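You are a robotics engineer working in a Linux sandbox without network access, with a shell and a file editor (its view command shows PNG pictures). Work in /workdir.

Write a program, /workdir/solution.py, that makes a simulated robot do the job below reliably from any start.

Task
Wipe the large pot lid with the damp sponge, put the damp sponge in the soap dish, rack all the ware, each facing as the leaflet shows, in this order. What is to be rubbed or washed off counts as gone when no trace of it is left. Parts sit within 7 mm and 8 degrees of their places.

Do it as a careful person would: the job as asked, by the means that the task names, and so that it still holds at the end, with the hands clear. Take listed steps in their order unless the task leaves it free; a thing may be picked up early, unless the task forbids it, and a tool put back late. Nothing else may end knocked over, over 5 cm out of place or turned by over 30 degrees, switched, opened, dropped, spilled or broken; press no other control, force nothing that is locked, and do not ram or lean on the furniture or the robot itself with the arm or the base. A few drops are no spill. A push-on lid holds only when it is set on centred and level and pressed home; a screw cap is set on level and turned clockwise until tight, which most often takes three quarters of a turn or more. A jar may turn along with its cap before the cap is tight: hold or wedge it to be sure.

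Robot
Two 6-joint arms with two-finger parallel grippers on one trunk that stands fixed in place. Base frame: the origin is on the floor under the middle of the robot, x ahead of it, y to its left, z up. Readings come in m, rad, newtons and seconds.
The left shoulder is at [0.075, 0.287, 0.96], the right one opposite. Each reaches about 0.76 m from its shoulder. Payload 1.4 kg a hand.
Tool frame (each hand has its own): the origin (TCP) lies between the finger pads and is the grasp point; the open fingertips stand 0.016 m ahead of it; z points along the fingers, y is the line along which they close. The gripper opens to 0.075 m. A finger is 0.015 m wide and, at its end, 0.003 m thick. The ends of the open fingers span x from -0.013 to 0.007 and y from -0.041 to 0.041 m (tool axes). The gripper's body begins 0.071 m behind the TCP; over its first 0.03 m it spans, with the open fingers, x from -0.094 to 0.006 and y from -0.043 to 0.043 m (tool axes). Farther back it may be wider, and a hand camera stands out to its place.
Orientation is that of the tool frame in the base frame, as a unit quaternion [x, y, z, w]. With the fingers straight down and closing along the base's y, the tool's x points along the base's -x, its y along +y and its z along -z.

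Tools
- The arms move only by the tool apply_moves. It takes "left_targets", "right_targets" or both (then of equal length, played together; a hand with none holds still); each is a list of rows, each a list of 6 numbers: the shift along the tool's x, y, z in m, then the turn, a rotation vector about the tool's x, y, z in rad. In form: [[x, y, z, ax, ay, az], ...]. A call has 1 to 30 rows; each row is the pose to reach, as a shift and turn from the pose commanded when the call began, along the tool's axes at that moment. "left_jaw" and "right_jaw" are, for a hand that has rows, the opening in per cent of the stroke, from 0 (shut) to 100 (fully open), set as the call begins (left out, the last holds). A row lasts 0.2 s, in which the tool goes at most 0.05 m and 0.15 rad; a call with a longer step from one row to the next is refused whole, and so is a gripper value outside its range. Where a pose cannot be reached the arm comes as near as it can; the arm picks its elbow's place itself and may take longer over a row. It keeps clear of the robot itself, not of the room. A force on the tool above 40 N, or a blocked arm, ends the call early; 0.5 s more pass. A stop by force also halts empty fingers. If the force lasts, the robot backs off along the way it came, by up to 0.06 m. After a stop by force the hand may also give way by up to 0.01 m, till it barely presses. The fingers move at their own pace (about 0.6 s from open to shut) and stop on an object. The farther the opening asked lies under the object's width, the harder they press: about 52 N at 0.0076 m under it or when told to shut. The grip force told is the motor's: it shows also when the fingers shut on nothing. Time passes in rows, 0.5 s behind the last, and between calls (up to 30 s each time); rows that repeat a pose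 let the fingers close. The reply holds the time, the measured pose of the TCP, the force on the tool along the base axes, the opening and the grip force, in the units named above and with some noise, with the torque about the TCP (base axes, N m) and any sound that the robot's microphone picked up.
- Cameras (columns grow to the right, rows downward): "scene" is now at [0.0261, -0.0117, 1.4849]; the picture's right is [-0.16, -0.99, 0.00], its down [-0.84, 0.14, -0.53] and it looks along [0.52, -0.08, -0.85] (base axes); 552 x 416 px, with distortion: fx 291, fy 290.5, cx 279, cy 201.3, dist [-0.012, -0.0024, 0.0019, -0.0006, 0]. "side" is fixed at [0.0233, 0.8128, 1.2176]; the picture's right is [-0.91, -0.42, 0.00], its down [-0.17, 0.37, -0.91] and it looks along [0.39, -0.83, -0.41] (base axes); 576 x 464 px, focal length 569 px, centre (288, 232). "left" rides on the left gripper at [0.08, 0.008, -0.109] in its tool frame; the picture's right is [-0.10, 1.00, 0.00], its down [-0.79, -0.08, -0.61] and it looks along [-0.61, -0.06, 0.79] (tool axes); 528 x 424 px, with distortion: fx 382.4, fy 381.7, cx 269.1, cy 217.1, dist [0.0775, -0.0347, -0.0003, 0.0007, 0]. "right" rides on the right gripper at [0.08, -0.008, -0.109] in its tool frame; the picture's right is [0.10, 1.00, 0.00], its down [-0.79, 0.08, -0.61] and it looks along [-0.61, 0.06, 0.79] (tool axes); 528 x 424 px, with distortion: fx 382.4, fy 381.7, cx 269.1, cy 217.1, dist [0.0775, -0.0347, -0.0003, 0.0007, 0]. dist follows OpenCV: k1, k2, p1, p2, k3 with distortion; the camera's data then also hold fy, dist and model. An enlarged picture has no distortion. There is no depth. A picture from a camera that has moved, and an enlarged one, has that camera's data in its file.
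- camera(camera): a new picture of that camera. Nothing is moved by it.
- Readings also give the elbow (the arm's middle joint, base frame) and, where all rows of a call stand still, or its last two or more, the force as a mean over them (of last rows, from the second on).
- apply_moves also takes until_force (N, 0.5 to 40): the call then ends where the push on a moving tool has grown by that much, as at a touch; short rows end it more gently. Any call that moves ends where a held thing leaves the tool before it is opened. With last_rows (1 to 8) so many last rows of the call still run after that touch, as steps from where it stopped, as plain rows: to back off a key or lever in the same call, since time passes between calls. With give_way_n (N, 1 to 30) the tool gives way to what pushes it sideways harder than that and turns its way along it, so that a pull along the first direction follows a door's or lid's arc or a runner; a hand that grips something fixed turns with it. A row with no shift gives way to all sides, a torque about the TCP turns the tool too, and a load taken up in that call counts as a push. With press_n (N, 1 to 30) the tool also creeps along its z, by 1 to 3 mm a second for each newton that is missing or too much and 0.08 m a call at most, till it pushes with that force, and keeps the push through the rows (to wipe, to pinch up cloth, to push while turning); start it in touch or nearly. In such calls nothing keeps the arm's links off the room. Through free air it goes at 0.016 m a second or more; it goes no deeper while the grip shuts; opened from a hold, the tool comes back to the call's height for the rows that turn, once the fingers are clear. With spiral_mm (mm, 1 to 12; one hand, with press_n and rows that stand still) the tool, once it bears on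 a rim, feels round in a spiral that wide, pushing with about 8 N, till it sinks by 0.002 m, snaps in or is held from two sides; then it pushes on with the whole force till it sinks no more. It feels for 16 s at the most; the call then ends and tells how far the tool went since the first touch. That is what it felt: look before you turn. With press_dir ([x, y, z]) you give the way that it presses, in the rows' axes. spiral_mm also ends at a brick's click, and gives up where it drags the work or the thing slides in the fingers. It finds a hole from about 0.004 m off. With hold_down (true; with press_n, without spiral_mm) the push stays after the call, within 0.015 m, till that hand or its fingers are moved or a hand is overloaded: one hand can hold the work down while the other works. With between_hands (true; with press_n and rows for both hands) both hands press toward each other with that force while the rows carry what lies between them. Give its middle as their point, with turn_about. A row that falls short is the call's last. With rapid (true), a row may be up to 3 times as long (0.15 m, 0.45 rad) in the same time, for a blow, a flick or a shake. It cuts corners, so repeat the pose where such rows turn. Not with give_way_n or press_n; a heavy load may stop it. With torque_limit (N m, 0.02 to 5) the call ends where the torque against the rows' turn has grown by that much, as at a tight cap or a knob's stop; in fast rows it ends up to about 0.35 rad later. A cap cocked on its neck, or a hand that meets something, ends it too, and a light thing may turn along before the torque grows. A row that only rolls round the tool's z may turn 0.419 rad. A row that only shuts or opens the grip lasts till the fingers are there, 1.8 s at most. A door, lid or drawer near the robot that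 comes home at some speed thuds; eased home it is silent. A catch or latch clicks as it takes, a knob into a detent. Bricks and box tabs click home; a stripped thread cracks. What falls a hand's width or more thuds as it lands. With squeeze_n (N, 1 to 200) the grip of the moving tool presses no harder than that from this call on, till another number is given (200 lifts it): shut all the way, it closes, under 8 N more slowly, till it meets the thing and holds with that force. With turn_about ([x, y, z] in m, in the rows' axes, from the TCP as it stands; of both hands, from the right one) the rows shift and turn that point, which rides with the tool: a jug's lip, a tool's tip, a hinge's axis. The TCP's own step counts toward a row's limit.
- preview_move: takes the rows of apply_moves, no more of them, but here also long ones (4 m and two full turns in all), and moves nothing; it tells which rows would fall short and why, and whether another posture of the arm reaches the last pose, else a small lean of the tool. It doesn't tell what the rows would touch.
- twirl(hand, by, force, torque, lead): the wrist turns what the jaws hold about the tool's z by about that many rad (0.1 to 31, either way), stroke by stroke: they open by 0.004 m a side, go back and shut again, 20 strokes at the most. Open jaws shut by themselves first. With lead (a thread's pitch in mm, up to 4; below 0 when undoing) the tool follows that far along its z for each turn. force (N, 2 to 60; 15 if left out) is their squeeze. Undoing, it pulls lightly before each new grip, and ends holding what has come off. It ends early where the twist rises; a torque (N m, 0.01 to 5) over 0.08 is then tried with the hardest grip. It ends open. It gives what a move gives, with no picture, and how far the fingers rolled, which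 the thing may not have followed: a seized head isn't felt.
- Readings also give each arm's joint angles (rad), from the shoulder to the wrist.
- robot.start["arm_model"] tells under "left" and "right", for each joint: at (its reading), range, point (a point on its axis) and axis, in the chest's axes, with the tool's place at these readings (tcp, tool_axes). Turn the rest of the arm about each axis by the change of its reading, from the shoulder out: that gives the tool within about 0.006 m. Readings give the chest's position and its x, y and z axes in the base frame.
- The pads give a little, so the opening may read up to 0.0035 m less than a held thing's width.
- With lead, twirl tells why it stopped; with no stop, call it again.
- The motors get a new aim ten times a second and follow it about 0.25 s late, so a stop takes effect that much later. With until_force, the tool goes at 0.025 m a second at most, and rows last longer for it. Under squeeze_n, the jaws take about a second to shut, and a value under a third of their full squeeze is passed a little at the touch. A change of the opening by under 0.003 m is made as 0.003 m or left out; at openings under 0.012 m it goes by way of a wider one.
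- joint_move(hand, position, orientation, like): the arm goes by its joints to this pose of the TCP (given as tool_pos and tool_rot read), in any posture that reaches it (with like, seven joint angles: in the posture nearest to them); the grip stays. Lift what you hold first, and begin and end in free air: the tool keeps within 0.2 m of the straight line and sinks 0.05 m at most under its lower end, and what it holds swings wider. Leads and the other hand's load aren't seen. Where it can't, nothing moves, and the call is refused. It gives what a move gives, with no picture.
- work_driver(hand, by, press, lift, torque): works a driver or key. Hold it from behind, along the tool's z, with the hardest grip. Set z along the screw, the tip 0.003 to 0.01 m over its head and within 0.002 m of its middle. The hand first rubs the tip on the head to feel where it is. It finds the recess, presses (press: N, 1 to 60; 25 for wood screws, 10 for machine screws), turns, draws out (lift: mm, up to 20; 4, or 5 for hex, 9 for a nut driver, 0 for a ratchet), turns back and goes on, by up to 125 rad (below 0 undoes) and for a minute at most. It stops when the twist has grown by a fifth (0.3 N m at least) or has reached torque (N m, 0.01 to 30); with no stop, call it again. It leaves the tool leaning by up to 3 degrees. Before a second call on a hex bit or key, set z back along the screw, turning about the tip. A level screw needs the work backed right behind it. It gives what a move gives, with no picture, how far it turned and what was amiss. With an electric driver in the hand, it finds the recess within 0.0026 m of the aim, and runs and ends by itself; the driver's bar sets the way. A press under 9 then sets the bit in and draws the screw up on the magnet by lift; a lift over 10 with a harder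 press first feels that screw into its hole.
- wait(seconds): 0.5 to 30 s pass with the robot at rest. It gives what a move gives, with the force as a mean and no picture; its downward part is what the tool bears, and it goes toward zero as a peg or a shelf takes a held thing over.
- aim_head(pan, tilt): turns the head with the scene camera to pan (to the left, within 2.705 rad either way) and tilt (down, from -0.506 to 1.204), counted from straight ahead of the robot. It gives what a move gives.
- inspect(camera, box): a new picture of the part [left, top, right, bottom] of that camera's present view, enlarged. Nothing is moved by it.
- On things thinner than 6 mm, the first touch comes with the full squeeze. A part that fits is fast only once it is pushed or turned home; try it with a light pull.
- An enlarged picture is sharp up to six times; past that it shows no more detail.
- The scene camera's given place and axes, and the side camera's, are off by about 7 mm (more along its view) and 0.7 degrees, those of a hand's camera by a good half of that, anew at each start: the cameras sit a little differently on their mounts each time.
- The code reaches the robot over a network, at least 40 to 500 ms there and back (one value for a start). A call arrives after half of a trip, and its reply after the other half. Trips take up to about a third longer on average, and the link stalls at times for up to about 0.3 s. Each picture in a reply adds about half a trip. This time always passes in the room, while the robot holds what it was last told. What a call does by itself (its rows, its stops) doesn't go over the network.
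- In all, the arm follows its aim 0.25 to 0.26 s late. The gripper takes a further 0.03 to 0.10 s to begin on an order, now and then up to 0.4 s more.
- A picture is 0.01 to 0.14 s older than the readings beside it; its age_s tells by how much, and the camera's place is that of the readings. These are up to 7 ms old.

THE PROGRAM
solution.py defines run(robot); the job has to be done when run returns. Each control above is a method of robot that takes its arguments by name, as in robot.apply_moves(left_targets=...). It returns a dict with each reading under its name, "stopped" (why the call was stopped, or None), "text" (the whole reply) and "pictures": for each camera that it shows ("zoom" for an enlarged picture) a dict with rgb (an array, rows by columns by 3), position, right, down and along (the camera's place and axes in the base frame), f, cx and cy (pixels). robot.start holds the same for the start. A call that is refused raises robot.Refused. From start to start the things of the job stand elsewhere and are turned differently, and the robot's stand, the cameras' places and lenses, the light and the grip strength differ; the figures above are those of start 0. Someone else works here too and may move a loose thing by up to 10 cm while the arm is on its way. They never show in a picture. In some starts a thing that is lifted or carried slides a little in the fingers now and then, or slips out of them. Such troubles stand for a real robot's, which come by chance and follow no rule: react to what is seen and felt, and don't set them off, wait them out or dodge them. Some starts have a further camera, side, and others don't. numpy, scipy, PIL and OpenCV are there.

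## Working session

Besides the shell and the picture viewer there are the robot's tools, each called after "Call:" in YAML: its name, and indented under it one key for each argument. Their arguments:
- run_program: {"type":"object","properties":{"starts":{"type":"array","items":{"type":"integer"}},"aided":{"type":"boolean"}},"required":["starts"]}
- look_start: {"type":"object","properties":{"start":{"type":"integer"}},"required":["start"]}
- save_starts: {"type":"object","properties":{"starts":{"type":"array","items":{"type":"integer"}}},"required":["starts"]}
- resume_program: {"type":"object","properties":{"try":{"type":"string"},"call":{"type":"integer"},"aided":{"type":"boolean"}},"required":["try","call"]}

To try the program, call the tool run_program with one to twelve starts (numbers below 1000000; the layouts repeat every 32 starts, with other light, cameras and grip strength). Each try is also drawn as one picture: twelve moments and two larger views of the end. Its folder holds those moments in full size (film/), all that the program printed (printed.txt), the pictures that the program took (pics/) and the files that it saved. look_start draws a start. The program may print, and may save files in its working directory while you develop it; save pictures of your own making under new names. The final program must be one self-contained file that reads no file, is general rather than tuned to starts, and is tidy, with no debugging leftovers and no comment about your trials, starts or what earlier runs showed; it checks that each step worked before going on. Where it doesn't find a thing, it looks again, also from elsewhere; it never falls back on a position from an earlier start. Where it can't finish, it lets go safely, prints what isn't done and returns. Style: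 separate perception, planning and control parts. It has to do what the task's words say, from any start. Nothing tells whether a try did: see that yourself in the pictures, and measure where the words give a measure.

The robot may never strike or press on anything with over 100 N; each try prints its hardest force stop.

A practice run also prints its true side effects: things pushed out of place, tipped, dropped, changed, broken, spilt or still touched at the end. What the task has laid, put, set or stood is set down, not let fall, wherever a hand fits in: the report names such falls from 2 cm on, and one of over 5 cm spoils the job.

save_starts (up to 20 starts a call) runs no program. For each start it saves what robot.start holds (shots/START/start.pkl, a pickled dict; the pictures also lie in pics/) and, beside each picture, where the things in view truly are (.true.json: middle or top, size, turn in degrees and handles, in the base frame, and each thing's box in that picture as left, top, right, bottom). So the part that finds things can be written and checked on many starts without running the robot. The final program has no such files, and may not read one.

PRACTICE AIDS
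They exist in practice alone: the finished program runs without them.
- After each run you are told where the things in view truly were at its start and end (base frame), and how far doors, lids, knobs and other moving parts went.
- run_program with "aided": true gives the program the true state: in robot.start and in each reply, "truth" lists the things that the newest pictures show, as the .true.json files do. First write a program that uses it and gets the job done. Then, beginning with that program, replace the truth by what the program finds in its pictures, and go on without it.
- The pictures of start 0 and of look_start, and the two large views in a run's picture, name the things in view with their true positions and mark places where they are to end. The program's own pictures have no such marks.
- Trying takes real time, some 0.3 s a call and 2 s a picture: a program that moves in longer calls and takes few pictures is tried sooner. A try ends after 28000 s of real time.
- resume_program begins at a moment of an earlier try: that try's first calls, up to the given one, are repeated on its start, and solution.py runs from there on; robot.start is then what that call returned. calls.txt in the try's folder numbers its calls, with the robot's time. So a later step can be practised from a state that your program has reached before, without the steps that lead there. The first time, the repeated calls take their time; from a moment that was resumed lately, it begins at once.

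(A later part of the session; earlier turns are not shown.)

```bash
cd /workdir && ls && wc -l src/*.py && cat build.sh && cat dev/full.py && cat dev/debug.py
```

```text
__pycache__
build.sh
dev
m.sh
pics
runs
shots
solution.py
src
start0
  149 src/00_geometry.py
  214 src/10_models.py
  285 src/20_camera.py
  151 src/30_things.py
  128 src/40_kinematics.py
  130 src/50_planning.py
  112 src/60_grasps.py
  224 src/65_strategy.py
  114 src/70_control.py
  113 src/80_workplace.py
  158 src/85_steps.py
  179 src/90_job.py
 1957 total
#!/bin/bash
# build.sh [experiment.py] : joins src/*.py into solution.py; with an experiment the TRACE lines stay in
cd /workdir; cat src/*.py | grep -v '^ *TRACE(' > dev/sol.py; cp dev/sol.py solution.py
if [ -n "$1" ]; then cat src/*.py dev/debug.py "$1" > solution.py; fi
python3 -m py_compile solution.py
def run(robot):
    w = begin(robot); guarded(w, w.do)


import pickle, os, sys, time, traceback, types
np.set_printoptions(precision=1, suppress=True, linewidth=200)
LOG = open('log.txt', 'a'); W = [None]; T0 = time.time(); NPIC = [0]; VERBOSE = [False]
def log(*a):
    print(' '.join(str(x) for x in a)[:400], file=LOG, flush=True)
class Spy:
    def __init__(s, robot, n=0):
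        s.r, s.n, s.start, s.Refused, s.t = robot, n, robot.start, robot.Refused, 0
    def __getattr__(s, k):
        if k.startswith('__'): raise AttributeError(k)
        f = getattr(s.r, k)
        def g(**kw):
            s.n += 1
            try: r = f(**kw)
            except s.Refused as e: log('  call', s.n, k, 'REFUSED', e); raise
            s.last = r; s.t = r.get('t', s.t)
            extra = [l for l in r['text'].split('\n') if not l.startswith(('t:', 'left_', 'right_', 'chest', 'head', 'left joints allow', 'right joints allow'))]
            if k not in ('camera', 'inspect') and (r.get('stopped') or extra): log('  call', s.n, k, 't', s.t, r.get('stopped'), extra)
            return r
        return g
def save(w, name):
    r = w.robot; w.robot = None
    for a in w.arms.values(): a.robot = None
    pickle.dump((r.n, w), open(name + '.pkl', 'wb')); log('SAVED', name, 'call', r.n, 't', r.t, 'wall %.0f' % (time.time() - T0))
    w.robot = r
    for a in w.arms.values(): a.robot = r
def resume(robot, path):
    n, w = pickle.load(open('/workdir/runs/' + path + '.pkl', 'rb'))
    w.robot = Spy(robot, n); W[0] = w
    for a in w.arms.values(): a.robot = w.robot
    return w
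_m = types.ModuleType('solx'); sys.modules['solx'] = _m
for _k, _v in list(globals().items()):
    if isinstance(_v, type) and _v.__module__ == __name__: _v.__module__ = 'solx'; setattr(_m, _k, _v)
def _kind(name): return next(k for k in KINDS if k.name == name)
_kind.__module__ = 'solx'; _m._kind = _kind
Kind.__reduce__ = lambda s: (_kind, (s.name,))
Kind.__repr__ = lambda s: s.name
def picture(im, name):
    NPIC[0] += 1; cv2.imwrite('d%03d_%s.jpg' % (NPIC[0], name.replace(' ', '')), im, [1, 92]); return 'd%03d' % NPIC[0]
def draw(view, things, name, colours=None):
    im = view.rgb[:, :, ::-1].copy()
    for k, t in enumerate(things):
        at = inverse(t.at) @ view.at; _, p, n = thing_edges(t.kind, 7.0)(view, at)
        for u in view.project(p, at)[0]: cv2.circle(im, (int(u[0] * 16), int(u[1] * 16)), 10, colours[k] if colours else (0, 0, 255), -1, cv2.LINE_AA, 4)
    return picture(im, name)
def snap(w, p, name, size=0.13, cams=('side', 'scene')):
    ims = []
    for c in cams:
        if c == 'side' and not getattr(w, 'side', 0): continue
        if c in HANDS: ims.append(w.robot.camera(camera=c)['pictures'][c]['rgb']); continue
        v = w.scene if c == 'scene' else w.side
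        u, z = v.project(np.array(p)); h = size * v.focal[0] / z
        b = [max(0, u[0] - h), max(0, u[1] - .8 * h), min(v.width, u[0] + h), min(v.height, u[1] + .8 * h)]
        ims.append(w.robot.inspect(camera=c, box=[int(x) for x in b])['pictures']['zoom']['rgb'])
    picture(np.hstack([cv2.resize(i[:, :, ::-1], (500, 400), interpolation=cv2.INTER_AREA) for i in ims]), name)
def lean_of(g): return round(float(np.degrees(angle_between(g[:3, 2], -Z))))
def TRACE(what, *a):
    w = W[0]; now = 't %.0f c%d w%.0f' % (w.robot.t, w.robot.n, time.time() - T0)
    if what == 'fit':
        v, kind, guess, at, score = a
        log('   fit', kind.name, '%.2f' % score, gap(at, guess) * 1000, draw(v, [Thing(kind, guess), Thing(kind, at)], 'fit' + kind.name, [(255, 128, 0), (0, 0, 255)]))
    elif what == 'survey':
        v, seated = a; things = w.site.things
        log('survey', 'seated' if seated else 'NOT SEATED', len(things), 'MISSING' * (len(things) < 14), draw(v, things, 'survey'), now)
        old = getattr(w, 'was', [])
        for t in things:
            if not t.seat and not any(k is t.kind and norm(p - t.at[:3, 3]) < 0.006 for k, p in old): log('   at', t.kind.name, t.at[:3, 3] * 1000, round(np.degrees(heading(t.at))))
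        w.was = [(t.kind, t.at[:3, 3].copy()) for t in things]
    elif what == 'clean': log('  clean?', len(a[1]), np.percentile(a[1], (20, 50, 80)) * 100, picture(a[0].rgb[:, :, ::-1], 'clean'), now)
    elif what == 'move': m = a[0]; log('MOVE', m.hand, m.thing.kind.name, m.thing.at[:3, 3] * 1000, 'to', m.seat.at[:3, 3] * 1000, 'merit %.2f' % m.merit, 'lean', lean_of(m.grasp), now)
    elif what == 'wipe': p = a[0]; log('WIPE', p.wiper, '%.2f' % p.merit, p.at[:3, 3] * 1000, round(np.degrees(heading(p.at))), 'lean', lean_of(p.hold), now); save(w, 'c%d' % w.robot.n)
    elif what == 'trouble': log('TROUBLE', a[0], now, [(f.name, f.lineno) for f in traceback.extract_tb(a[0].__traceback__)][1:])
    elif what == 'checkpoint': save(w, 'c%d' % w.robot.n)
    elif what == 'sighted':
        arm, v, fit = a; log('   sighted', fit and ('%.2f' % fit.share, fit.count, gap(w.site.drainer @ fit.at, v.at) * 1000, gap(w.site.drainer @ fit.at, arm.at @ arm.calibration.mount()) * 1000))
    else:
        arm, t = a[:2]; log('  ' + what, t.kind.name, 'open %.1f' % (arm.opening * 1000), 'F', arm.force, 'miss', gap(arm.at, arm.calibration.tool(arm.aim)) * 1000, ['%.1f' % (1000 * x) for x in a[2:]], now)
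        if VERBOSE[0] and what in ('in', 'out'): snap(w, arm.at[:3, 3], what, 0.14, ('side', 'scene', arm.hand))
def begin(robot):
    w = W[0] = Job(Spy(robot)); w.side = 0
    if 'side' in robot.start['pictures']: w.side = View(robot.start['pictures']['side']); w.side.at = w.site.base @ w.side.told
    return w
def guarded(w, f):
    try: f()
    except Exception: log('CRASH'); [log(l) for l in traceback.format_exc().split('\n')]; print(traceback.format_exc()[-600:])
    undone = w.left_undone(); log('END', undone, 't', w.robot.t, 'wall %.0f' % (time.time() - T0)); print('undone:', undone)
```

```bash
cd /workdir && cat src/00_geometry.py src/10_models.py src/20_camera.py
```

```text
"""Wipe the large pot lid, put the sponge in the soap dish and load the dish drainer.

Parts: geometry, models of the things, perception, kinematics and calibration,
planning, control, and the job itself.  The world frame is the robot's base frame
as the scene camera sees it, lowered so that the table top is z = 0.
"""
from dataclasses import dataclass, replace
from functools import cached_property

import cv2
import numpy as np
from scipy.spatial.transform import Rotation

# ======================================================================================
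# Geometry
# ======================================================================================

X, Y, Z = np.eye(3)
HANDS = ("left", "right")


class Trouble(Exception):
    """A step did not work out as planned."""


def pose(rotation=None, position=(0.0, 0.0, 0.0)):
    """Homogeneous transforms; both arguments may be stacks."""
    rotation = np.eye(3) if rotation is None else np.asarray(rotation, float)
    position = np.asarray(position, float)
    out = np.zeros(np.broadcast_shapes(rotation.shape[:-2], position.shape[:-1]) + (4, 4))
    out[..., :3, :3], out[..., :3, 3], out[..., 3, 3] = rotation, position, 1.0
    return out


def shift(x, y, z):
    return pose(None, np.stack(np.broadcast_arrays(x, y, z), -1))


def matrix(rotvec):
    rotvec = np.asarray(rotvec, float)
    return Rotation.from_rotvec(rotvec.reshape(-1, 3)).as_matrix().reshape(rotvec.shape + (3,))


def rotvec(rotation):
    return Rotation.from_matrix(rotation.reshape(-1, 3, 3)).as_rotvec().reshape(rotation.shape[:-1])


def spin(axis, angle):
    return pose(matrix(np.multiply.outer(angle, axis)))


def inverse(T):
    back = np.swapaxes(T[..., :3, :3], -1, -2)
    return pose(back, -(back @ T[..., :3, 3:])[..., 0])


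def carried(T, points):
    """The points (n, 3) moved by each of the transforms."""
    return np.asarray(points) @ np.swapaxes(T[..., :3, :3], -1, -2) + T[..., None, :3, 3]


def nudged(T, step):
    """T shifted by step[:3] and turned about its own origin by step[3:], in the outer axes."""
    step = np.asarray(step, float)
    return pose(matrix(step[..., 3:]) @ T[..., :3, :3], T[..., :3, 3] + step[..., :3])


def gap(A, B):
    """The step that nudges B onto A."""
    turn = rotvec(A[..., :3, :3] @ np.swapaxes(B[..., :3, :3], -1, -2))
    return np.concatenate([A[..., :3, 3] - B[..., :3, 3], turn], -1)


def between(A, B, count):
    """Poses on the straight way from A (left out) to B."""
    return nudged(A, np.multiply.outer(np.arange(1, count + 1) / count, gap(B, A)))


def norm(v):
    return np.linalg.norm(v, axis=-1)


def heading(T):
    return np.arctan2(T[..., 1, 0], T[..., 0, 0])


def angle_between(a, b):
    return np.arccos(np.clip((a * b).sum(-1) / (norm(a) * norm(b)), -1.0, 1.0))


def degrees(first, last, step):
    return np.radians(np.arange(first, last + 1e-6, step))


def tool_pose(position, yaw=0.0, lean=0.0, roll=0.0):
    """Fingers down, then leaning by `lean` toward the heading `yaw`, rolled about themselves."""
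    down = pose(np.diag([-1.0, 1.0, -1.0]))
    return pose(None, position) @ spin(Z, yaw) @ spin(-Y, lean) @ down @ spin(Z, roll)


def corners(xs, ys, zs):
    return np.array([[x, y, z] for x in xs for y in ys for z in zs], float)


def circle(radius, z=0.0, count=32, centre=(0.0, 0.0)):
    a = np.arange(count) * 2 * np.pi / count
    return np.c_[centre[0] + radius * np.cos(a), centre[1] + radius * np.sin(a), np.full(count, z)]


def rod(a, b, radius):
    a, b = np.array(a, float), np.array(b, float)
    u = np.cross(b - a, [0.3, 0.5, 0.8])
    v = np.cross(b - a, u)
    ring = circle(radius, 0.0, 12)[:, :2] @ np.array([u / norm(u), v / norm(v)])
    return np.vstack([a + ring, b + ring])


@dataclass
class Solid:
    """A box (three half sizes) or a cylinder about z (radius, half height) at a pose."""
    at: np.ndarray
    half: tuple

    def moved(self, T):
        return Solid(T @ self.at, self.half)

    def distance(self, points):
        p = (points - self.at[:3, 3]) @ self.at[:3, :3]
        if len(self.half) == 2:
            p = np.stack([np.hypot(p[..., 0], p[..., 1]), p[..., 2]], -1)
        d = np.abs(p) - self.half
        return norm(np.maximum(d, 0.0)) + np.minimum(d.max(-1), 0.0)

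    def hull(self):
        h = self.half
        if len(h) == 2:
            return carried(self.at, np.vstack([circle(h[0], -h[1], 24), circle(h[0], h[1], 24)]))
        return carried(self.at, corners((-h[0], h[0]), (-h[1], h[1]), (-h[2], h[2])))


def block(xs, ys, zs):
    spans = np.array([xs, ys, zs], float)
    return Solid(pose(None, spans.mean(1)), tuple(np.abs(spans[:, 1] - spans[:, 0]) / 2))


def drum(radius, low, high, centre=(0.0, 0.0)):
    return Solid(shift(centre[0], centre[1], (low + high) / 2), (radius, (high - low) / 2))


# ======================================================================================
# Models: the drainer, the ware and the hand (m)
# ======================================================================================

# The drainer's frame: origin on the table under its middle, x toward the large lid's slot,
# y toward the wire slots.
TRAY_X, TRAY_Y, TRAY_FLOOR, TRAY_WALL = 0.139, 0.222, 0.0153, 0.0472
SLOT_Y, WIRE_Z, WIRE_RADIUS = 0.121, 0.0629, 0.0021
SLOTS = ((0.1251, 0.1015, 0.093), (0.0641, 0.0384, 0.078), (-0.0011, -0.0247, 0.078),
         (-0.0513, -0.0749, 0.078), (-0.1015, -0.1251, 0.078))  # rear wire, front wire, half length
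PEG_YS = (-0.0209, -0.0981, -0.1753)
TALL_PEG, SHORT_PEG = (0.0, 0.022, 0.0071, 0.0653), (-0.0925, 0.0255, 0.012, 0.0374)  # x, foot, tip, top
RING_AT, RING_RADIUS, RING_TOP = (0.0922, -0.0981), 0.0336, 0.0444


def drainer_white_parts():
    """The drainer's white pieces, each as the corners of a convex body."""
    parts = []
    for k, (rear, front, half) in enumerate(SLOTS):
        for side in (-1, 1):
            bend = [(0.0, WIRE_Z), (half - 0.007, WIRE_Z), (half - 0.002, WIRE_Z - 0.002),
                    (half, WIRE_Z - 0.007), (half, TRAY_FLOOR)]
            for x in (rear, front):
                way = [(x, SLOT_Y + side * y, z) for y, z in bend]
                parts += [rod(a, b, WIRE_RADIUS) for a, b in zip(way, way[1:])]
            if k + 1 < len(SLOTS):
                for y in (SLOT_Y + side * 0.016, SLOT_Y + side * 0.048):
                    parts.append(rod((front, y, WIRE_Z), (SLOTS[k + 1][0], y, WIRE_Z), WIRE_RADIUS))
    for x, foot, tip, top in (TALL_PEG, SHORT_PEG):
        fin = np.vstack([corners((-foot, foot), (-0.0014, 0.0014), (TRAY_FLOOR, TRAY_FLOOR + 0.0045)),
                         corners((-tip, tip), (-0.0014, 0.0014), (top,))])
        parts += [carried(shift(x, y, 0.0) @ spin(Z, a), fin) for y in PEG_YS for a in (-np.pi / 4, np.pi / 4)]
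    parts.append(np.vstack([circle(RING_RADIUS, z, 32, RING_AT) for z in (TRAY_FLOOR, RING_TOP)]))
    parts += [corners((0.0, x), (y, y - np.sign(y) * 0.003), (TRAY_FLOOR, TRAY_WALL))
              for x in (-TRAY_X, TRAY_X) for y in (-TRAY_Y, TRAY_Y)]
    return parts


SKIM = 0.008  # floors count as this much lower, because fingertips are meant to come close to them
DRAINER_WHITE = drainer_white_parts()
DRAINER_DARK = [corners((x, x + 2 * TRAY_X / 3), (y, y + TRAY_Y / 2), (TRAY_FLOOR,))
                for x in np.arange(3) * 2 * TRAY_X / 3 - TRAY_X for y in np.arange(4) * TRAY_Y / 2 - TRAY_Y]
DRAINER_SOLIDS = (
    [block((-TRAY_X, TRAY_X), (-TRAY_Y, TRAY_Y), (0.0, TRAY_FLOOR - SKIM)),
     block((-0.127, 0.127), (SLOT_Y - 0.08, SLOT_Y + 0.08), (0.0, WIRE_Z + WIRE_RADIUS)),
     block((0.099, 0.127), (SLOT_Y - 0.095, SLOT_Y + 0.095), (0.0, WIRE_Z + WIRE_RADIUS)),
     drum(RING_RADIUS, 0.0, RING_TOP, RING_AT)]
    + [block((s * TRAY_X, s * (TRAY_X - 0.003)), (-TRAY_Y, TRAY_Y), (0.0, 0.025)) for s in (-1, 1)]
    + [block((-TRAY_X, TRAY_X), (s * TRAY_Y, s * (TRAY_Y - 0.003)), (0.0, TRAY_WALL)) for s in (-1, 1)]
    + [drum((foot + 2 * tip) / 3, 0.0, top, (x, y)) for x, foot, tip, top in (TALL_PEG, SHORT_PEG) for y in PEG_YS])

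KNOB_RADIUS, KNOB_LOW, KNOB_TOP = 0.015, 0.025, 0.037
PLATE_RADIUS, PLATE_HEIGHT, FLANGE_Z = 0.0703, 0.0133, 0.0127
DOME_RADIUS, DOME_TOP = 0.205, 0.0157
SPONGE_SIZE, DISH_SIZE, DISH_FLOOR = (0.085, 0.0555, 0.028), (0.119, 0.085, 0.016), 0.002


@dataclass(eq=False)
class Kind:
    """A sort of thing; its frame is on the table under its middle, as it lies at the start.

    solids: its bulk.  parts: convex bodies that give its outline.  lines: closed edges
    that show within the outline from above.  tint: the name of its colour, at the height `height`.
    """
    name: str
    count: int
    radius: float
    height: float
    tint: str
    solids: list
    parts: list
    lines: list
    round: bool = True


def turned(*profile):
    return np.vstack([circle(radius, z, 48) for radius, z in profile])


def oblong(x, y, z, corner):
    ring = circle(corner, z, 16)
    return ring + np.sign(circle(1.0, 0.0, 16) @ matrix(0.01 * Z).T) * [x / 2 - corner, y / 2 - corner, 0.0]


def lid_kind(name, radius):
    solids = [drum(radius, 0.0, 0.003), drum(radius - 0.015, 0.0, 0.01), drum(radius * 0.55, 0.0, 0.015),
              drum(KNOB_RADIUS, 0.0, KNOB_TOP)]
    parts = [turned((radius, 0.0012)), turned((radius - 0.008, 0.0012), (0.55 * radius, 0.011), (0.015, 0.0155)),
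             turned((KNOB_RADIUS, KNOB_LOW), (KNOB_RADIUS, KNOB_TOP))]
    return Kind(name, 1, radius, KNOB_TOP, "black", solids, parts, [turned((radius - 0.008, 0.0012))])


def cup_kind(name, count, foot, top, height, tint):
    solids = [drum(foot, 0.0, height / 2), drum((foot + 2 * top) / 3, 0.0, height)]
    return Kind(name, count, max(foot, top), height, tint, solids, [turned((foot, 0.0), (top, height))], [turned((top, height))])


def box_kind(name, size, corner, tint, hollow=False):
    x, y, z = size
    solids = [block((-x / 2, x / 2), (-y / 2, y / 2), (0.0, DISH_FLOOR if hollow else z))]
    for s in (-1, 1) if hollow else ():
        solids += [block((s * x / 2, s * (x / 2 - 0.002)), (-y / 2, y / 2), (0.0, z)),
                   block((-x / 2, x / 2), (s * y / 2, s * (y / 2 - 0.002)), (0.0, z))]
    return Kind(name, 1, np.hypot(x, y) / 2, z, tint, solids,
                [np.vstack([oblong(x, y, 0.0, corner), oblong(x, y, z, corner)])], [oblong(x, y, z, corner)], False)


LARGE_LID, SMALL_LID = lid_kind("large lid", 0.085), lid_kind("small lid", 0.07)
PLATE = Kind("plate", 3, PLATE_RADIUS, PLATE_HEIGHT, "any",
             [drum(0.055, 0.0, PLATE_HEIGHT), drum(PLATE_RADIUS, 0.01, PLATE_HEIGHT)],
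             [turned((PLATE_RADIUS, 0.0127)), turned((0.05, 0.0), (0.061, 0.0127))],
             [turned((0.061, PLATE_HEIGHT)), turned((0.0495, 0.0012))])
TUMBLER = cup_kind("tumbler", 3, 0.028, 0.0243, 0.08, "steel")
BOWL = cup_kind("bowl", 3, 0.031, 0.0287, 0.0305, "steel")
CADDY = cup_kind("cutlery cup", 1, 0.0265, 0.0275, 0.09, "teal")
SPONGE, DISH = box_kind("sponge", SPONGE_SIZE, 0.009, "green"), box_kind("soap dish", DISH_SIZE, 0.001, "pink", True)
KINDS = (SPONGE, DISH, LARGE_LID, SMALL_LID, PLATE, TUMBLER, BOWL, CADDY)


@dataclass(eq=False)
class Thing:
    """A thing and its pose in the world; `seat` is the final place that it has been put in."""
    kind: Kind
    at: np.ndarray
    seat: "Seat" = None

    @property
    def solids(self):
        return [solid.moved(self.at) for solid in self.kind.solids]

    @property
    def parts(self):
        return [carried(self.at, part) for part in self.kind.parts]


@dataclass(eq=False)
class Seat:
    """A pose that a thing is to take; `ridge` is the height of what surrounds it or goes into it there.

    host: the loose thing that bears it there.  racked: whether the drainer does.
    """
    kind: Kind
    at: np.ndarray
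    ridge: float = 0.0
    any_way_round: bool = True
    host: Thing = None
    racked: bool = False


def seats_in(drainer):
    """Where the leaflet wants the ware, in its order."""
    slots = [shift(rear - 0.0045, SLOT_Y, 0.089 if k else 0.1035) for k, (rear, _, _) in enumerate(SLOTS)]
    places = ([(kind, slot @ spin(-Y, np.pi / 2), WIRE_Z) for kind, slot in zip((LARGE_LID, SMALL_LID), slots)]
              + [(PLATE, slot @ spin(Y, np.pi / 2) @ shift(0.0, 0.0, -FLANGE_Z), WIRE_Z) for slot in slots[2:]]
              + [(kind, shift(x, y, TRAY_FLOOR), top)
                 for kind, (x, _, _, top) in ((TUMBLER, TALL_PEG), (BOWL, SHORT_PEG)) for y in PEG_YS]
              + [(CADDY, shift(*RING_AT, TRAY_FLOOR), RING_TOP)])
    return [Seat(kind, drainer @ at, ridge, racked=True) for kind, at, ridge in places]


def seat_in_dish(dish):
    return Seat(SPONGE, dish.at @ shift(0.0, 0.0, DISH_FLOOR), dish.kind.height, host=dish)


def lies_in(sponge, dish):
    outline_ = carried(inverse(dish.at) @ sponge.at, sponge.kind.lines[0])
    return bool((np.abs(outline_[:, :2]) < np.array(DISH_SIZE[:2]) / 2).all())


def sponge_on_dome(angles, slope):
    """Poses of the sponge, in the large lid's frame, that lie on the dome with one end toward the knob."""
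    return (shift(0.0, 0.0, DOME_TOP - DOME_RADIUS) @ spin(Z, angles) @ spin(Y, slope)
            @ shift(0.064 - DOME_RADIUS * slope, 0.0, DOME_RADIUS) @ spin(Z, np.pi))


def seat_on_dome(lid, facing):
    """The sponge at rest on the large lid and the table, on the side of the heading `facing`."""
    return Seat(SPONGE, pose(None, lid.at[:3, 3]) @ sponge_on_dome(facing, np.radians(10)), KNOB_TOP, host=lid)


STROKE, FINGER_TIP = 0.075, 0.016
FINGER_SECTIONS = ((0.016, -0.006, 0.003), (0.008, -0.012, 0.0042), (0.0, -0.018, 0.0055), (-0.016, -0.031, 0.008),
                   (-0.026, -0.05, 0.013), (-0.036, -0.068, 0.018), (-0.048, -0.095, 0.022),
                   (-0.06, -0.095, 0.024), (-0.072, -0.095, 0.024))  # z, x of the slanted edge, thickness


def fingertip_parts(opening):
    """The last 32 mm of both fingers, as the hand's camera sees them."""
    h = opening / 2
    return [np.array([[0.0054, s * h, 0.016], [-0.0056, s * h, 0.016], [-0.0292, s * h, -0.016], [0.007, s * h, -0.016],
                      [0.0054, s * (h + 0.0029), 0.017], [0.007, s * (h + 0.0079), -0.016]]) for s in (-1, 1)]


def hand_parts(opening):
    """Convex pieces of the fingers and the palm."""
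    parts = [corners((-0.096, 0.006), (-0.043, 0.043), (-0.058, -0.09))]
    for s in (-1, 1):
        slabs = [corners((x, 0.007), (s * opening / 2, s * (opening / 2 + t)), (z,)) for z, x, t in FINGER_SECTIONS]
        parts += [np.vstack(slabs[:4]), np.vstack(slabs[3:])]
    return parts


def hand_points(opening):
    """Points on the surface of the hand with its camera, in the tool frame."""
    points = [corners(np.linspace(x, 0.007, 2 + int((0.007 - x) / 0.02)), (s * opening / 2, s * (opening / 2 + t)), (z,))
              for z, x, t in FINGER_SECTIONS for s in (-1, 1)]
    points.append(corners(np.linspace(-0.096, 0.005, 5), np.linspace(-0.043, 0.043, 5), (-0.061, -0.09)))
    points += [circle(0.031, z, 8, (-0.045, 0.0)) for z in (-0.11, -0.135, -0.16, -0.18, -0.2)]
< truncated lines 358-364 >
...==============================================================================
# Perception: pictures and edge fitting
# ======================================================================================

def lens_matrix(focal, centre):
    return np.array([[focal[0], 0.0, centre[0]], [0.0, focal[1], centre[1]], [0.0, 0.0, 1.0]])


class View:
    """An undistorted picture, with the pose of its camera (x right, y down, z ahead)."""

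    def __init__(self, picture):
        self.focal = np.array([picture["f"], picture.get("fy", picture["f"])], float)
        self.centre = np.array([picture["cx"], picture["cy"]], float) - 0.5
        self.rgb = np.ascontiguousarray(picture["rgb"])
        self.height, self.width = self.rgb.shape[:2]
        seen = np.full((self.height, self.width), 255, np.uint8)
        if "dist" in picture:
            lens = lens_matrix(self.focal, self.centre)
            self.rgb, seen = (cv2.undistort(im, lens, np.array(picture["dist"], float)) for im in (self.rgb, seen))
        self.hidden = cv2.dilate((seen < 255).astype(np.uint8), np.ones((7, 7), np.uint8))
        axes = Rotation.from_matrix(np.array([picture["right"], picture["down"], picture["along"]]).T)
        self.told = pose(axes.as_matrix(), picture["position"])
        self.at = self.told
        self.smooth = cv2.GaussianBlur(self.rgb.astype(np.float32), (0, 0), 0.7)

    def project(self, points, at=None):
        """Pixels and depths of points, seen from the camera pose `at`."""
        at = self.at if at is None else at
        local = (np.asarray(points) - at[:3, 3]) @ at[:3, :3]
        return local[..., :2] / np.maximum(local[..., 2:], 1e-3) * self.focal + self.centre, local[..., 2]

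    def on_level(self, pixels, z):
        """Where the rays of these pixels meet the level z."""
        flat = (np.asarray(pixels, float) - self.centre) / self.focal
        rays = np.concatenate([flat, np.ones_like(flat[..., :1])], -1) @ self.at[:3, :3].T
        return self.at[:3, 3] + rays * (z - self.at[2, 3]) / rays[..., 2:]

    def mask(self, parts, at=None):
        """The pixels that convex parts cover."""
        out = np.zeros((self.height, self.width), np.uint8)
        for part in parts:
            pixels, depth = self.project(part, at)
            if (depth > 0.02).sum() > 2:
                hull = cv2.convexHull(np.clip(pixels[depth > 0.02], -2e4, 2e4).astype(np.float32))
                cv2.fillConvexPoly(out, np.round(hull * 16).astype(np.int32), 1, cv2.LINE_8, 4)
        return out

    def hide(self, parts, at=None, margin=4):
        self.hidden |= cv2.dilate(self.mask(parts, at), np.ones((2 * margin + 1,) * 2, np.uint8))

    def inside(self, pixels, border=6):
        return ((pixels > border) & (pixels < [self.width - 1 - border, self.height - 1 - border])).all(-1)

    @staticmethod
    def sample(image, pixels):
        pixels = np.atleast_2d(pixels).astype(np.float32)
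        grid = pixels if pixels.ndim == 3 else pixels[None]
        values = cv2.remap(image, grid[..., 0], grid[..., 1], cv2.INTER_LINEAR, borderMode=cv2.BORDER_REPLICATE)
        return values if pixels.ndim == 3 else values[0]

    @cached_property
    def grain(self):
        """The direction of the edge at each pixel, as (cos, sin) of twice its angle; short where it is faint."""
        tone = np.log(self.smooth + 15)
        dx, dy = cv2.Sobel(tone, -1, 1, 0, scale=0.125), cv2.Sobel(tone, -1, 0, 1, scale=0.125)
        xx, xy, yy = (dx * dx).sum(2), (dx * dy).sum(2), (dy * dy).sum(2)
        grain = np.dstack([xx - yy, 2 * xy]) / (xx + yy + 0.02 ** 2)[..., None]
        return cv2.GaussianBlur(grain, (0, 0), 1.0) * (self.hidden == 0)[..., None]

    def looked_up(self, mask, pixels):
        index = np.clip(np.round(pixels).astype(int), 0, [self.width - 1, self.height - 1])
        return mask[index[..., 1], index[..., 0]] > 0


def zoom_boxes(view, points, zoom):
    """Boxes, each enlarged `zoom` times, that together cover the outline of these points."""
    size = np.array([view.width, view.height])
    span = (size / zoom).astype(int)
    pixels = np.clip(view.project(points)[0], 0, size)
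    low, high = pixels.min(0), pixels.max(0)
    counts = np.ceil((high - low - 8) / (span - 8)).astype(int).clip(1)
    covered, boxes = view.mask([points]), []
    for cell in np.ndindex(*counts):
        middle = (low + high) / 2 + (cell - (counts - 1) / 2) * (span - 8)
        left, top = np.clip(middle - span / 2, 0, size - span).astype(int).tolist()
        box = [left, top, left + int(span[0]), top + int(span[1])]
        if covered[box[1]:box[3], box[0]:box[2]].mean() > 0.03:
            boxes.append(box)
    return boxes


def overhead_view(views, points, grain=0.001):
    """Pictures from one place joined into one that looks straight down and shows these points."""
    place = views[0].at[:3, 3]
    focal = place[2] / grain
    flat = focal * (place[:2] - points[:, :2])[:, ::-1] / (place[2] - points[:, 2:])
    centre, size = -flat.min(0), np.ptp(flat, axis=0).astype(int)
    axes = np.array([-Y, -X, -Z])
    rgb, seen = np.zeros((size[1], size[0], 3), np.uint8), np.zeros((size[1], size[0]), np.uint8)
    for view in views:
        warp = lens_matrix((focal, focal), centre) @ axes @ view.at[:3, :3] @ np.linalg.inv(lens_matrix(view.focal, view.centre))
        here = cv2.warpPerspective(np.pad(np.ones_like(view.hidden)[2:-2, 2:-2], 2), warp, size.tolist(), flags=cv2.INTER_NEAREST) > 0
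        rgb[here], seen[here] = cv2.warpPerspective(view.rgb, warp, size.tolist())[here], 1
    joined = View(dict(rgb=rgb, f=focal, cx=centre[0] + 0.5, cy=centre[1] + 0.5, position=place,
                       right=axes[0], down=axes[1], along=axes[2]))
    joined.hidden = cv2.dilate(1 - seen, np.ones((7, 7), np.uint8))
    return joined


def along_loops(view, loops, at, step):
    """Points every few pixels along closed lines, and the normals of their pixels."""
    starts = np.vstack([np.zeros((0, 3))] + loops)
    ends = np.vstack([np.zeros((0, 3))] + [np.roll(loop, -1, axis=0) for loop in loops])
    along = view.project(ends, at)[0] - view.project(starts, at)[0]
    lengths = np.clip(norm(along), 1e-6, 900.0)
    way = np.arange(step / 2, lengths.sum(), step)
    edge = np.searchsorted(np.cumsum(lengths), way).clip(0, len(lengths) - 1)
    share = 1 - (np.cumsum(lengths)[edge] - way) / lengths[edge]
    points = starts[edge] + (ends - starts)[edge] * share[:, None]
    normals = along[edge, ::-1] * [1, -1] / np.maximum(norm(along[edge]), 1e-6)[:, None]
    pixels, depth = view.project(points, at)
    keep = view.inside(pixels) & (depth > 0.02)
    return points[keep], normals[keep]


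def outline(view, parts, at, step=3.0):
    """Points on the joint outline of convex parts, and the outward normals of their pixels."""
    loops = []
    for part in parts:
        pixels, depth = view.project(part, at)
        if depth.min() > 0.02:
            loops.append(part[cv2.convexHull(pixels.astype(np.float32), returnPoints=False)[:, 0]])
    points, normals = along_loops(view, loops, at, step)
    pixels, covered = view.project(points, at)[0], view.mask(parts, at)
    keep = ~view.looked_up(covered, pixels + 1.5 * normals) & ~view.looked_up(covered, pixels + 2.5 * normals)
    return points[keep], normals[keep]


def strongest_edges(view, image, pixels, normals, reach, least):
    """Offsets (pixels) along the normals to the nearest strong edge, and which were found.

    In a grey image only steps from bright to dark count; in a colour image any step does.
    """
    steps = np.arange(-reach - 1, reach + 1.01, 0.5)
    profiles = view.sample(image, pixels[:, None] + steps[:, None] * normals[:, None])
    slope = profiles[:, :-2] - profiles[:, 2:]
    slope, steps = norm(slope) if slope.ndim == 3 else slope, steps[1:-1]
    peak = np.zeros_like(slope)
    peak[:, 1:-1] = slope[:, 1:-1] * ((slope[:, 1:-1] >= slope[:, :-2]) & (slope[:, 1:-1] > slope[:, 2:]))
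    k = np.clip((np.sqrt(np.maximum(peak, 0)) * np.exp(-0.5 * (steps / reach) ** 2)).argmax(1), 1, len(steps) - 2)
    rows = np.arange(len(k))
    a, b, c = slope[rows, k - 1], slope[rows, k], slope[rows, k + 1]
    return steps[k] + 0.5 * np.clip(0.5 * (a - c) / np.minimum(a - 2 * b + c, -1e-6), -1, 1), peak[rows, k] > least


def normal_slopes(view, points, normals, at):
    """How fast each pixel moves along its normal as its point moves (pixels per m)."""
    local = (points - at[:3, 3]) @ at[:3, :3]
    flat = normals * view.focal
    return np.c_[flat, -(flat * local[:, :2]).sum(1) / local[:, 2]] / local[:, 2:] @ at[:3, :3].T


@dataclass
class Fit:
    """A fitted pose, its information matrix, and how many of the looked-for edge points agree."""
    at: np.ndarray
    information: np.ndarray
    share: float
    count: int


def fit_pose(view, edges, start, expected, spread, reaches, of_camera=False):
    """The pose of a model at which its edges fall on those of a picture; or that of the camera to the model.

    edges(view, at) gives the image to search, the model's edge points and their normals.
    spread tells how far the pose may well lie from `expected` (three shifts, three turns).
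    """
    prior, fitted = np.diag(np.repeat(spread, 6 // len(spread)) ** -2.0), start

    def camera():
        return fitted if of_camera else inverse(fitted) @ view.at

    for reach in reaches:
        image, points, normals = edges(view, camera())
        sought = len(points)
        if sought < 20:
            return Fit(start, np.zeros((6, 6)), 0.0, 0)
        pixels = view.project(points, camera())[0]
        offsets, found = strongest_edges(view, image, pixels, normals, reach, 5.0)
        points, normals, aims = points[found], normals[found], (pixels + offsets[:, None] * normals)[found]
        for _ in range(3):
            misses = ((aims - view.project(points, camera())[0]) * normals).sum(1)
            slopes = normal_slopes(view, points, normals, camera())
            if of_camera:
                rows = np.c_[-slopes, np.cross(slopes, points - fitted[:3, 3])]
            else:
                rows = np.c_[slopes @ fitted[:3, :3].T, np.cross(points, slopes) @ fitted[:3, :3].T]
            weights = 0.3 / (1 + (misses / (0.3 * reach)) ** 2)
            information = rows.T @ (rows * weights[:, None])
            step = np.linalg.solve(information + prior, rows.T @ (weights * misses) - prior @ gap(fitted, expected))
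            fitted = nudged(fitted, step)
    agree = int((np.abs(misses) < 0.5 * reaches[-1]).sum())
    return Fit(fitted, information, agree / sought, agree)


def drainer_edges(view, at):
    points, normals = outline(view, DRAINER_WHITE, at)
    outside = view.project(points, at)[0] + 2.5 * normals
    keep = view.looked_up(view.mask(DRAINER_DARK, at), outside) & ~view.looked_up(view.hidden, outside)
    return view.smooth.min(2), points[keep], normals[keep]


def drainer_guesses(view, at, reach, rolls, count):
    """Camera poses near `at` (drainer frame) from which the white parts best match the picture."""
    def band(image):
        return cv2.GaussianBlur(image, (0, 0), 1.2) - cv2.GaussianBlur(image, (0, 0), 7.0)

    image = band(np.log(view.smooth.min(2) + 20)) * (view.hidden == 0)
    image = cv2.copyMakeBorder(image, reach, reach, reach, reach, cv2.BORDER_CONSTANT, value=0)
    guesses = []
    for roll in rolls:
        rolled = at @ spin(Z, roll)
        scores = cv2.matchTemplate(image, band(view.mask(DRAINER_WHITE, rolled).astype(np.float32)), cv2.TM_CCORR)
        rows, columns = np.nonzero(scores == cv2.dilate(scores, np.ones((9, 9))))
        for i in np.argsort(-scores[rows, columns])[:3]:
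            turn = 0.9 * np.array([rows[i] - reach, reach - columns[i], 0.0]) / view.focal[0]
            guesses.append((scores[rows[i], columns[i]], rolled @ pose(matrix(turn))))
    return [at for _, at in sorted(guesses, key=lambda g: -g[0])[:count]]


def sight_drainer(view, expected, search):
    """The pose of a hand's camera in the drainer's frame, or None; `search` also tries far from `expected`."""
    def best_from(starts):
        fits = [fit_pose(view, drainer_edges, at, expected, (0.015, 0.06), (6, 4, 3, 2, 2), True) for at in starts]
        best = max(fits, key=lambda fit: fit.share)
        return best if best.share > 0.78 and best.count > 150 else None

    return best_from([expected] + (drainer_guesses(view, expected, 55, np.linspace(-0.1, 0.1, 7), 9) if search else []))


def sight_fingers(views, opening, expected):
    """The pose of a hand's camera in its tool frame, from the dark fingertips in several pictures."""
    darkness = 255 - np.max([view.smooth.max(2) for view in views], axis=0)

    def edges(view, at):
        points, normals = outline(view, fingertip_parts(opening), at, 2.0)
        keep = points[:, 2] > -0.0155
        return darkness, points[keep], normals[keep]

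    starts = [nudged(expected, np.r_[step, 0, 0, 0]) for step in corners(*[(-0.004, 0.004)] * 3)]
    fits = [fit_pose(views[0], edges, at, expected, (0.005, 0.008), (12, 8, 5, 3, 2, 2), True) for at in starts]
    best = max(fits, key=lambda fit: fit.share)
    return best if best.share > 0.7 else None


def locate_drainer(view):
    """The drainer's pose in the base frame from a whole scene picture, or None."""
    cell, level, half = 0.004, 0.775, 65
    xs, ys = np.arange(0.15, 1.1, cell), np.arange(-0.75, 0.75, cell)
    grid = np.stack(np.meshgrid(xs, ys, [level], indexing="ij"), -1)[:, :, 0]
    plan = view.sample(view.smooth, view.project(grid, view.told)[0])
    red, green, blue = plan.transpose(2, 0, 1)
    teal = (np.minimum(green, blue) - red > 0.2 * green + 4).astype(np.float32)
    dark = (plan.max(2) < 0.55 * np.percentile(red, 75)).astype(np.float32) * (1 - teal)
    u, v = np.meshgrid(*[np.arange(-half, half + 1) * cell] * 2, indexing="ij")
    matches = []
    for yaw in degrees(0, 356, 4):
        x, y = u * np.cos(yaw) + v * np.sin(yaw), v * np.cos(yaw) - u * np.sin(yaw)
        tray = (abs(x) < TRAY_X) & (abs(y) < TRAY_Y - 0.007)
        around = (abs(x) < TRAY_X + 0.02) & (abs(y) < TRAY_Y + 0.02) & ~tray
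        seats = (abs(x) < 0.135) & (abs(y - SLOT_Y) < 0.07)
        scores = (cv2.matchTemplate(dark, (tray * np.where(y < 0.04, 1.0, 0.2) - around).astype(np.float32), cv2.TM_CCORR)
                  + cv2.matchTemplate(teal, 4 * seats.astype(np.float32), cv2.TM_CCORR))
        i, j = np.unravel_index(scores.argmax(), scores.shape)
        matches.append((scores[i, j], shift(xs[i + half], ys[j + half], level - 0.03) @ spin(Z, yaw)))
    fits = []
    for _, guess in sorted(matches, key=lambda m: -m[0])[:4]:
        expected = inverse(guess) @ view.told
        fits += [fit_pose(view, drainer_edges, at, expected, (0.03, 0.02), (3, 3, 2, 2, 2), True)
                 for at in drainer_guesses(view, expected, 12, (-0.03, 0.0, 0.03), 2)]
    best = max(fits, key=lambda fit: fit.share)
    return view.told @ inverse(best.at) if best.share > 0.7 else None
```

```bash
cd /workdir && cat src/30_things.py
```

```text
# ======================================================================================
# Perception: the things
# ======================================================================================

def thing_edges(kind, step=3.0):
    """The edge model of a kind of thing, for fit_pose."""
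    def edges(view, at):
        found = [outline(view, kind.parts, at, step)]
        if kind.tint == "black" and at[2, 3] > 0:
            found.append(outline(view, kind.parts[-1:], at, step / 2))
        if at[2, 3] > kind.height + 0.25 * norm(at[:2, 3]) or len(kind.lines) == 1 and at[2, 3] > kind.height:
            found.append(along_loops(view, kind.lines, at, step))
        points, normals = (np.vstack(column) for column in zip(*found))
        keep = ~view.looked_up(view.hidden, view.project(points, at)[0])
        return view.smooth, points[keep], normals[keep]
    return edges


def edge_scores(view, kind, at, shifts):
    """How well a thing's edges match the picture (0 to 1) when its pose `at` is shifted by each of `shifts`."""
    _, points, normals = thing_edges(kind)(view, inverse(at) @ view.at)
    if len(points) < 20:
        return np.zeros(len(shifts))
    pick = np.linspace(0, len(points) - 1, 90).astype(int)
    (nx, ny), points = normals[pick].T, carried(at, points[pick])
    grain = view.sample(view.grain, view.project(points + shifts[:, None])[0])
    return (grain[..., 0] @ (nx * nx - ny * ny) + grain[..., 1] @ (2 * nx * ny)) / len(pick)


def tints(view):
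    """Masks of the colours that things have, judged against the colour of the table."""
    tone = np.log(cv2.GaussianBlur(view.smooth, (0, 0), 1.5) + 5)
    warm = (tone[..., 0] - tone[..., 2] > 0.2) & (tone[..., 0] > np.percentile(tone[..., 0], 50))
    red, green, blue = (tone - np.median(tone[warm], axis=0)).transpose(2, 0, 1)
    return {"any": np.ones_like(warm), "black": np.maximum(red + 0.4, blue) < -0.6,
            "steel": (blue - red > 0.17) & (green - red < 0.35) & (green - red > -0.03),
            "green": (green - red > 0.4) & (green - blue > 0.0), "teal": (blue - red > 0.9) & (green - red > 0.55),
            "pink": (red - green > 0.08) & (blue - green > 0.12)}


def sightings(view, kind, spots, tint=None):
    """The best matches (score, pose) of a kind of thing lying at one of these spots."""
    if tint is not None:
        pixels = view.project(spots + kind.height * Z)[0]
        spots = spots[view.looked_up(tint, pixels) & view.inside(pixels)]
    cells, cell_of = np.unique(np.floor(spots / 0.06), axis=0, return_inverse=True)
    matches = []
    for cell in range(len(cells)):
        here = spots[cell_of == cell]
        for yaw in [0.0] if kind.round else degrees(-90, 84, 6):
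            scores = edge_scores(view, kind, pose(None, here.mean(0)) @ spin(Z, yaw), here - here.mean(0))
            matches.append((scores.max(), pose(None, here[scores.argmax()]) @ spin(Z, yaw)))
    found = []
    for score, at in sorted(matches, key=lambda match: -match[0]):
        if score > 0.2 and len(found) < 2 * kind.count + 2 and all(norm(at[:3, 3] - old[:3, 3]) > 0.015 for _, old in found):
            at = fit_pose(view, thing_edges(kind), at, at, (0.01, 0.01, 1e-4, 1e-3, 1e-3, 0.1), (3, 2, 2)).at
            found.append((edge_scores(view, kind, at, np.zeros((1, 3)))[0], at))
    return found


def best_fit(view, kind, guesses, shifts, spread):
    """The pose of a thing that lies near one of the guesses, shifted by one of the shifts; or None."""
    scores = np.array([edge_scores(view, kind, at, shifts) for at in guesses]) - 2 * norm(shifts)
    guess, step = np.unravel_index(scores.argmax(), scores.shape)
    at = fit_pose(view, thing_edges(kind), pose(None, shifts[step]) @ guesses[guess], guesses[guess], spread, (5, 3, 3, 3)).at
    score = edge_scores(view, kind, at, np.zeros((1, 3)))[0]
    TRACE("fit", view, kind, guesses[len(guesses) // 2], at, score)
    return at if score > 0.35 else None


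def sight_lying(view, thing, reach):
    """A lying thing's pose from a close picture, if it is within `reach` of where it was; else None."""
    steps, loose = np.arange(-reach, reach + 1e-6, 0.001), 0.02 if thing.kind is SPONGE else 0.001
    guesses = thing.at @ spin(Z, np.zeros(1) if thing.kind.round else degrees(-12, 12, 3))
    return best_fit(view, thing.kind, guesses, corners(steps, steps, (-0.004, 0.0, 0.004)),
                    (0.02, 0.02, 0.001, loose, loose, 0.001 if thing.kind.round else 0.3))


def sight_held(view, kind, in_hand):
    """The pose of a held thing in the tool frame, from a view whose pose is given in that frame; or None."""
    steps = np.arange(-0.014, 0.0141, 0.001)
    return best_fit(view, kind, spin(Y, degrees(-14, 14, 2)) @ in_hand, corners(steps, (0.0,), steps),
                    (0.008, 0.001, 0.008, 0.01, 0.05, 0.01))


def is_seated(view, seat):
    """Whether a picture shows a thing in this seat."""
    steps, loose = np.arange(-0.008, 0.0081, 0.002), seat.kind is SPONGE
    guesses = seat.at @ spin(Z, degrees(-12, 12, 4) if loose else np.zeros(1))
    at = best_fit(view, seat.kind, guesses, corners(steps, steps, (-0.002, 0.0, 0.002)), (0.004, 0.05))
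    return (at is not None and norm(at[:3, 3] - seat.at[:3, 3]) < (0.016 if loose else 0.009)
            and angle_between(at[:3, 2], seat.at[:3, 2]) < np.radians(10))


def yellowness(view, lid, angles):
    """How much yellower the middle ring of the dome is than its borders, at these angles of the lid; NaN where unseen."""
    radii = np.array([[0.026, 0.028, 0.03], [0.045, 0.048, 0.051], [0.063, 0.065, 0.067]]).ravel()
    points = carried(lid.at @ spin(Z, angles), np.c_[radii, 0 * radii, DOME_TOP - radii ** 2 / (2 * DOME_RADIUS)])
    pixels = view.project(points)[0]
    colours = view.sample(view.smooth, pixels)
    seen = view.inside(pixels) & ~view.looked_up(view.hidden, pixels) & (colours.max(-1) < 245)
    tone = np.where(seen, np.log((colours[..., 0] + 10) / (colours[..., 2] + 10)), np.nan)
    return tone.reshape(-1, 3, 3).mean(2) @ [-0.5, 1.0, -0.5]


def find_stain(view, lid):
    """The angle of the stain's middle in the lid's frame, or None if no stain stands out."""
    angles = degrees(0, 357, 3)
    stained = np.nan_to_num(yellowness(view, lid, angles)) > 0.08
    if stained.sum() < 15:
        return None
    middle = np.angle(np.exp(1j * angles[stained]).sum())
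    offsets = np.angle(np.exp(1j * (angles[stained] - middle)))
    return middle + np.percentile(offsets[np.abs(offsets) < 1.9], (4, 96)).mean()


def is_clean(view, lid):
    """Whether no trace of yellow shows on the arc about the lid's x."""
    tones = yellowness(view, lid, degrees(-54, 54, 2))
    tones = tones[np.isfinite(tones)]
    TRACE("clean", view, tones)
    return len(tones) > 12 and np.median(tones) < 0.015


def find_things(view, drainer, wanted):
    """The things that lie on the table around the drainer; `wanted` tells how many of each kind at most."""
    spots = drainer[:3, 3] + corners(np.arange(-0.36, 0.2, 0.0025), np.arange(-0.66, 0.66, 0.0025), (0.0,))
    spots = spots[DRAINER_SOLIDS[0].moved(drainer).distance(spots) > 0.02]
    colours = tints(view)
    matches = [(score, Thing(kind, at)) for kind in wanted if wanted[kind]
               for score, at in sightings(view, kind, spots, colours[kind.tint])]
    things, covered = [], np.zeros_like(view.hidden)
    for score, thing in sorted(matches, key=lambda match: -match[0]):
        mask = view.mask(thing.parts)
        if (score > 0.3 and sum(old.kind is thing.kind for old in things) < wanted[thing.kind]
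                and (not thing.kind.round or (mask & covered).sum() < 0.45 * mask.sum())):
            things.append(thing)
            covered |= mask
    return things




def table_front(view, drainer):
    """The x of the table's front edge, from a whole scene picture."""
    xs = drainer[0, 3] - np.arange(0.16, 0.48, 0.002)
    grid = np.stack(np.meshgrid(xs, drainer[1, 3] + np.arange(-0.5, 0.5, 0.01), [0.0], indexing="ij"), -1)[:, :, 0]
    red = np.percentile(view.sample(view.smooth, view.project(grid)[0])[..., 0], 70, axis=1)
    return xs[np.argmax(np.append(red[:-1], 0.0) < 0.7 * np.median(red[:50]))] + 0.01
```

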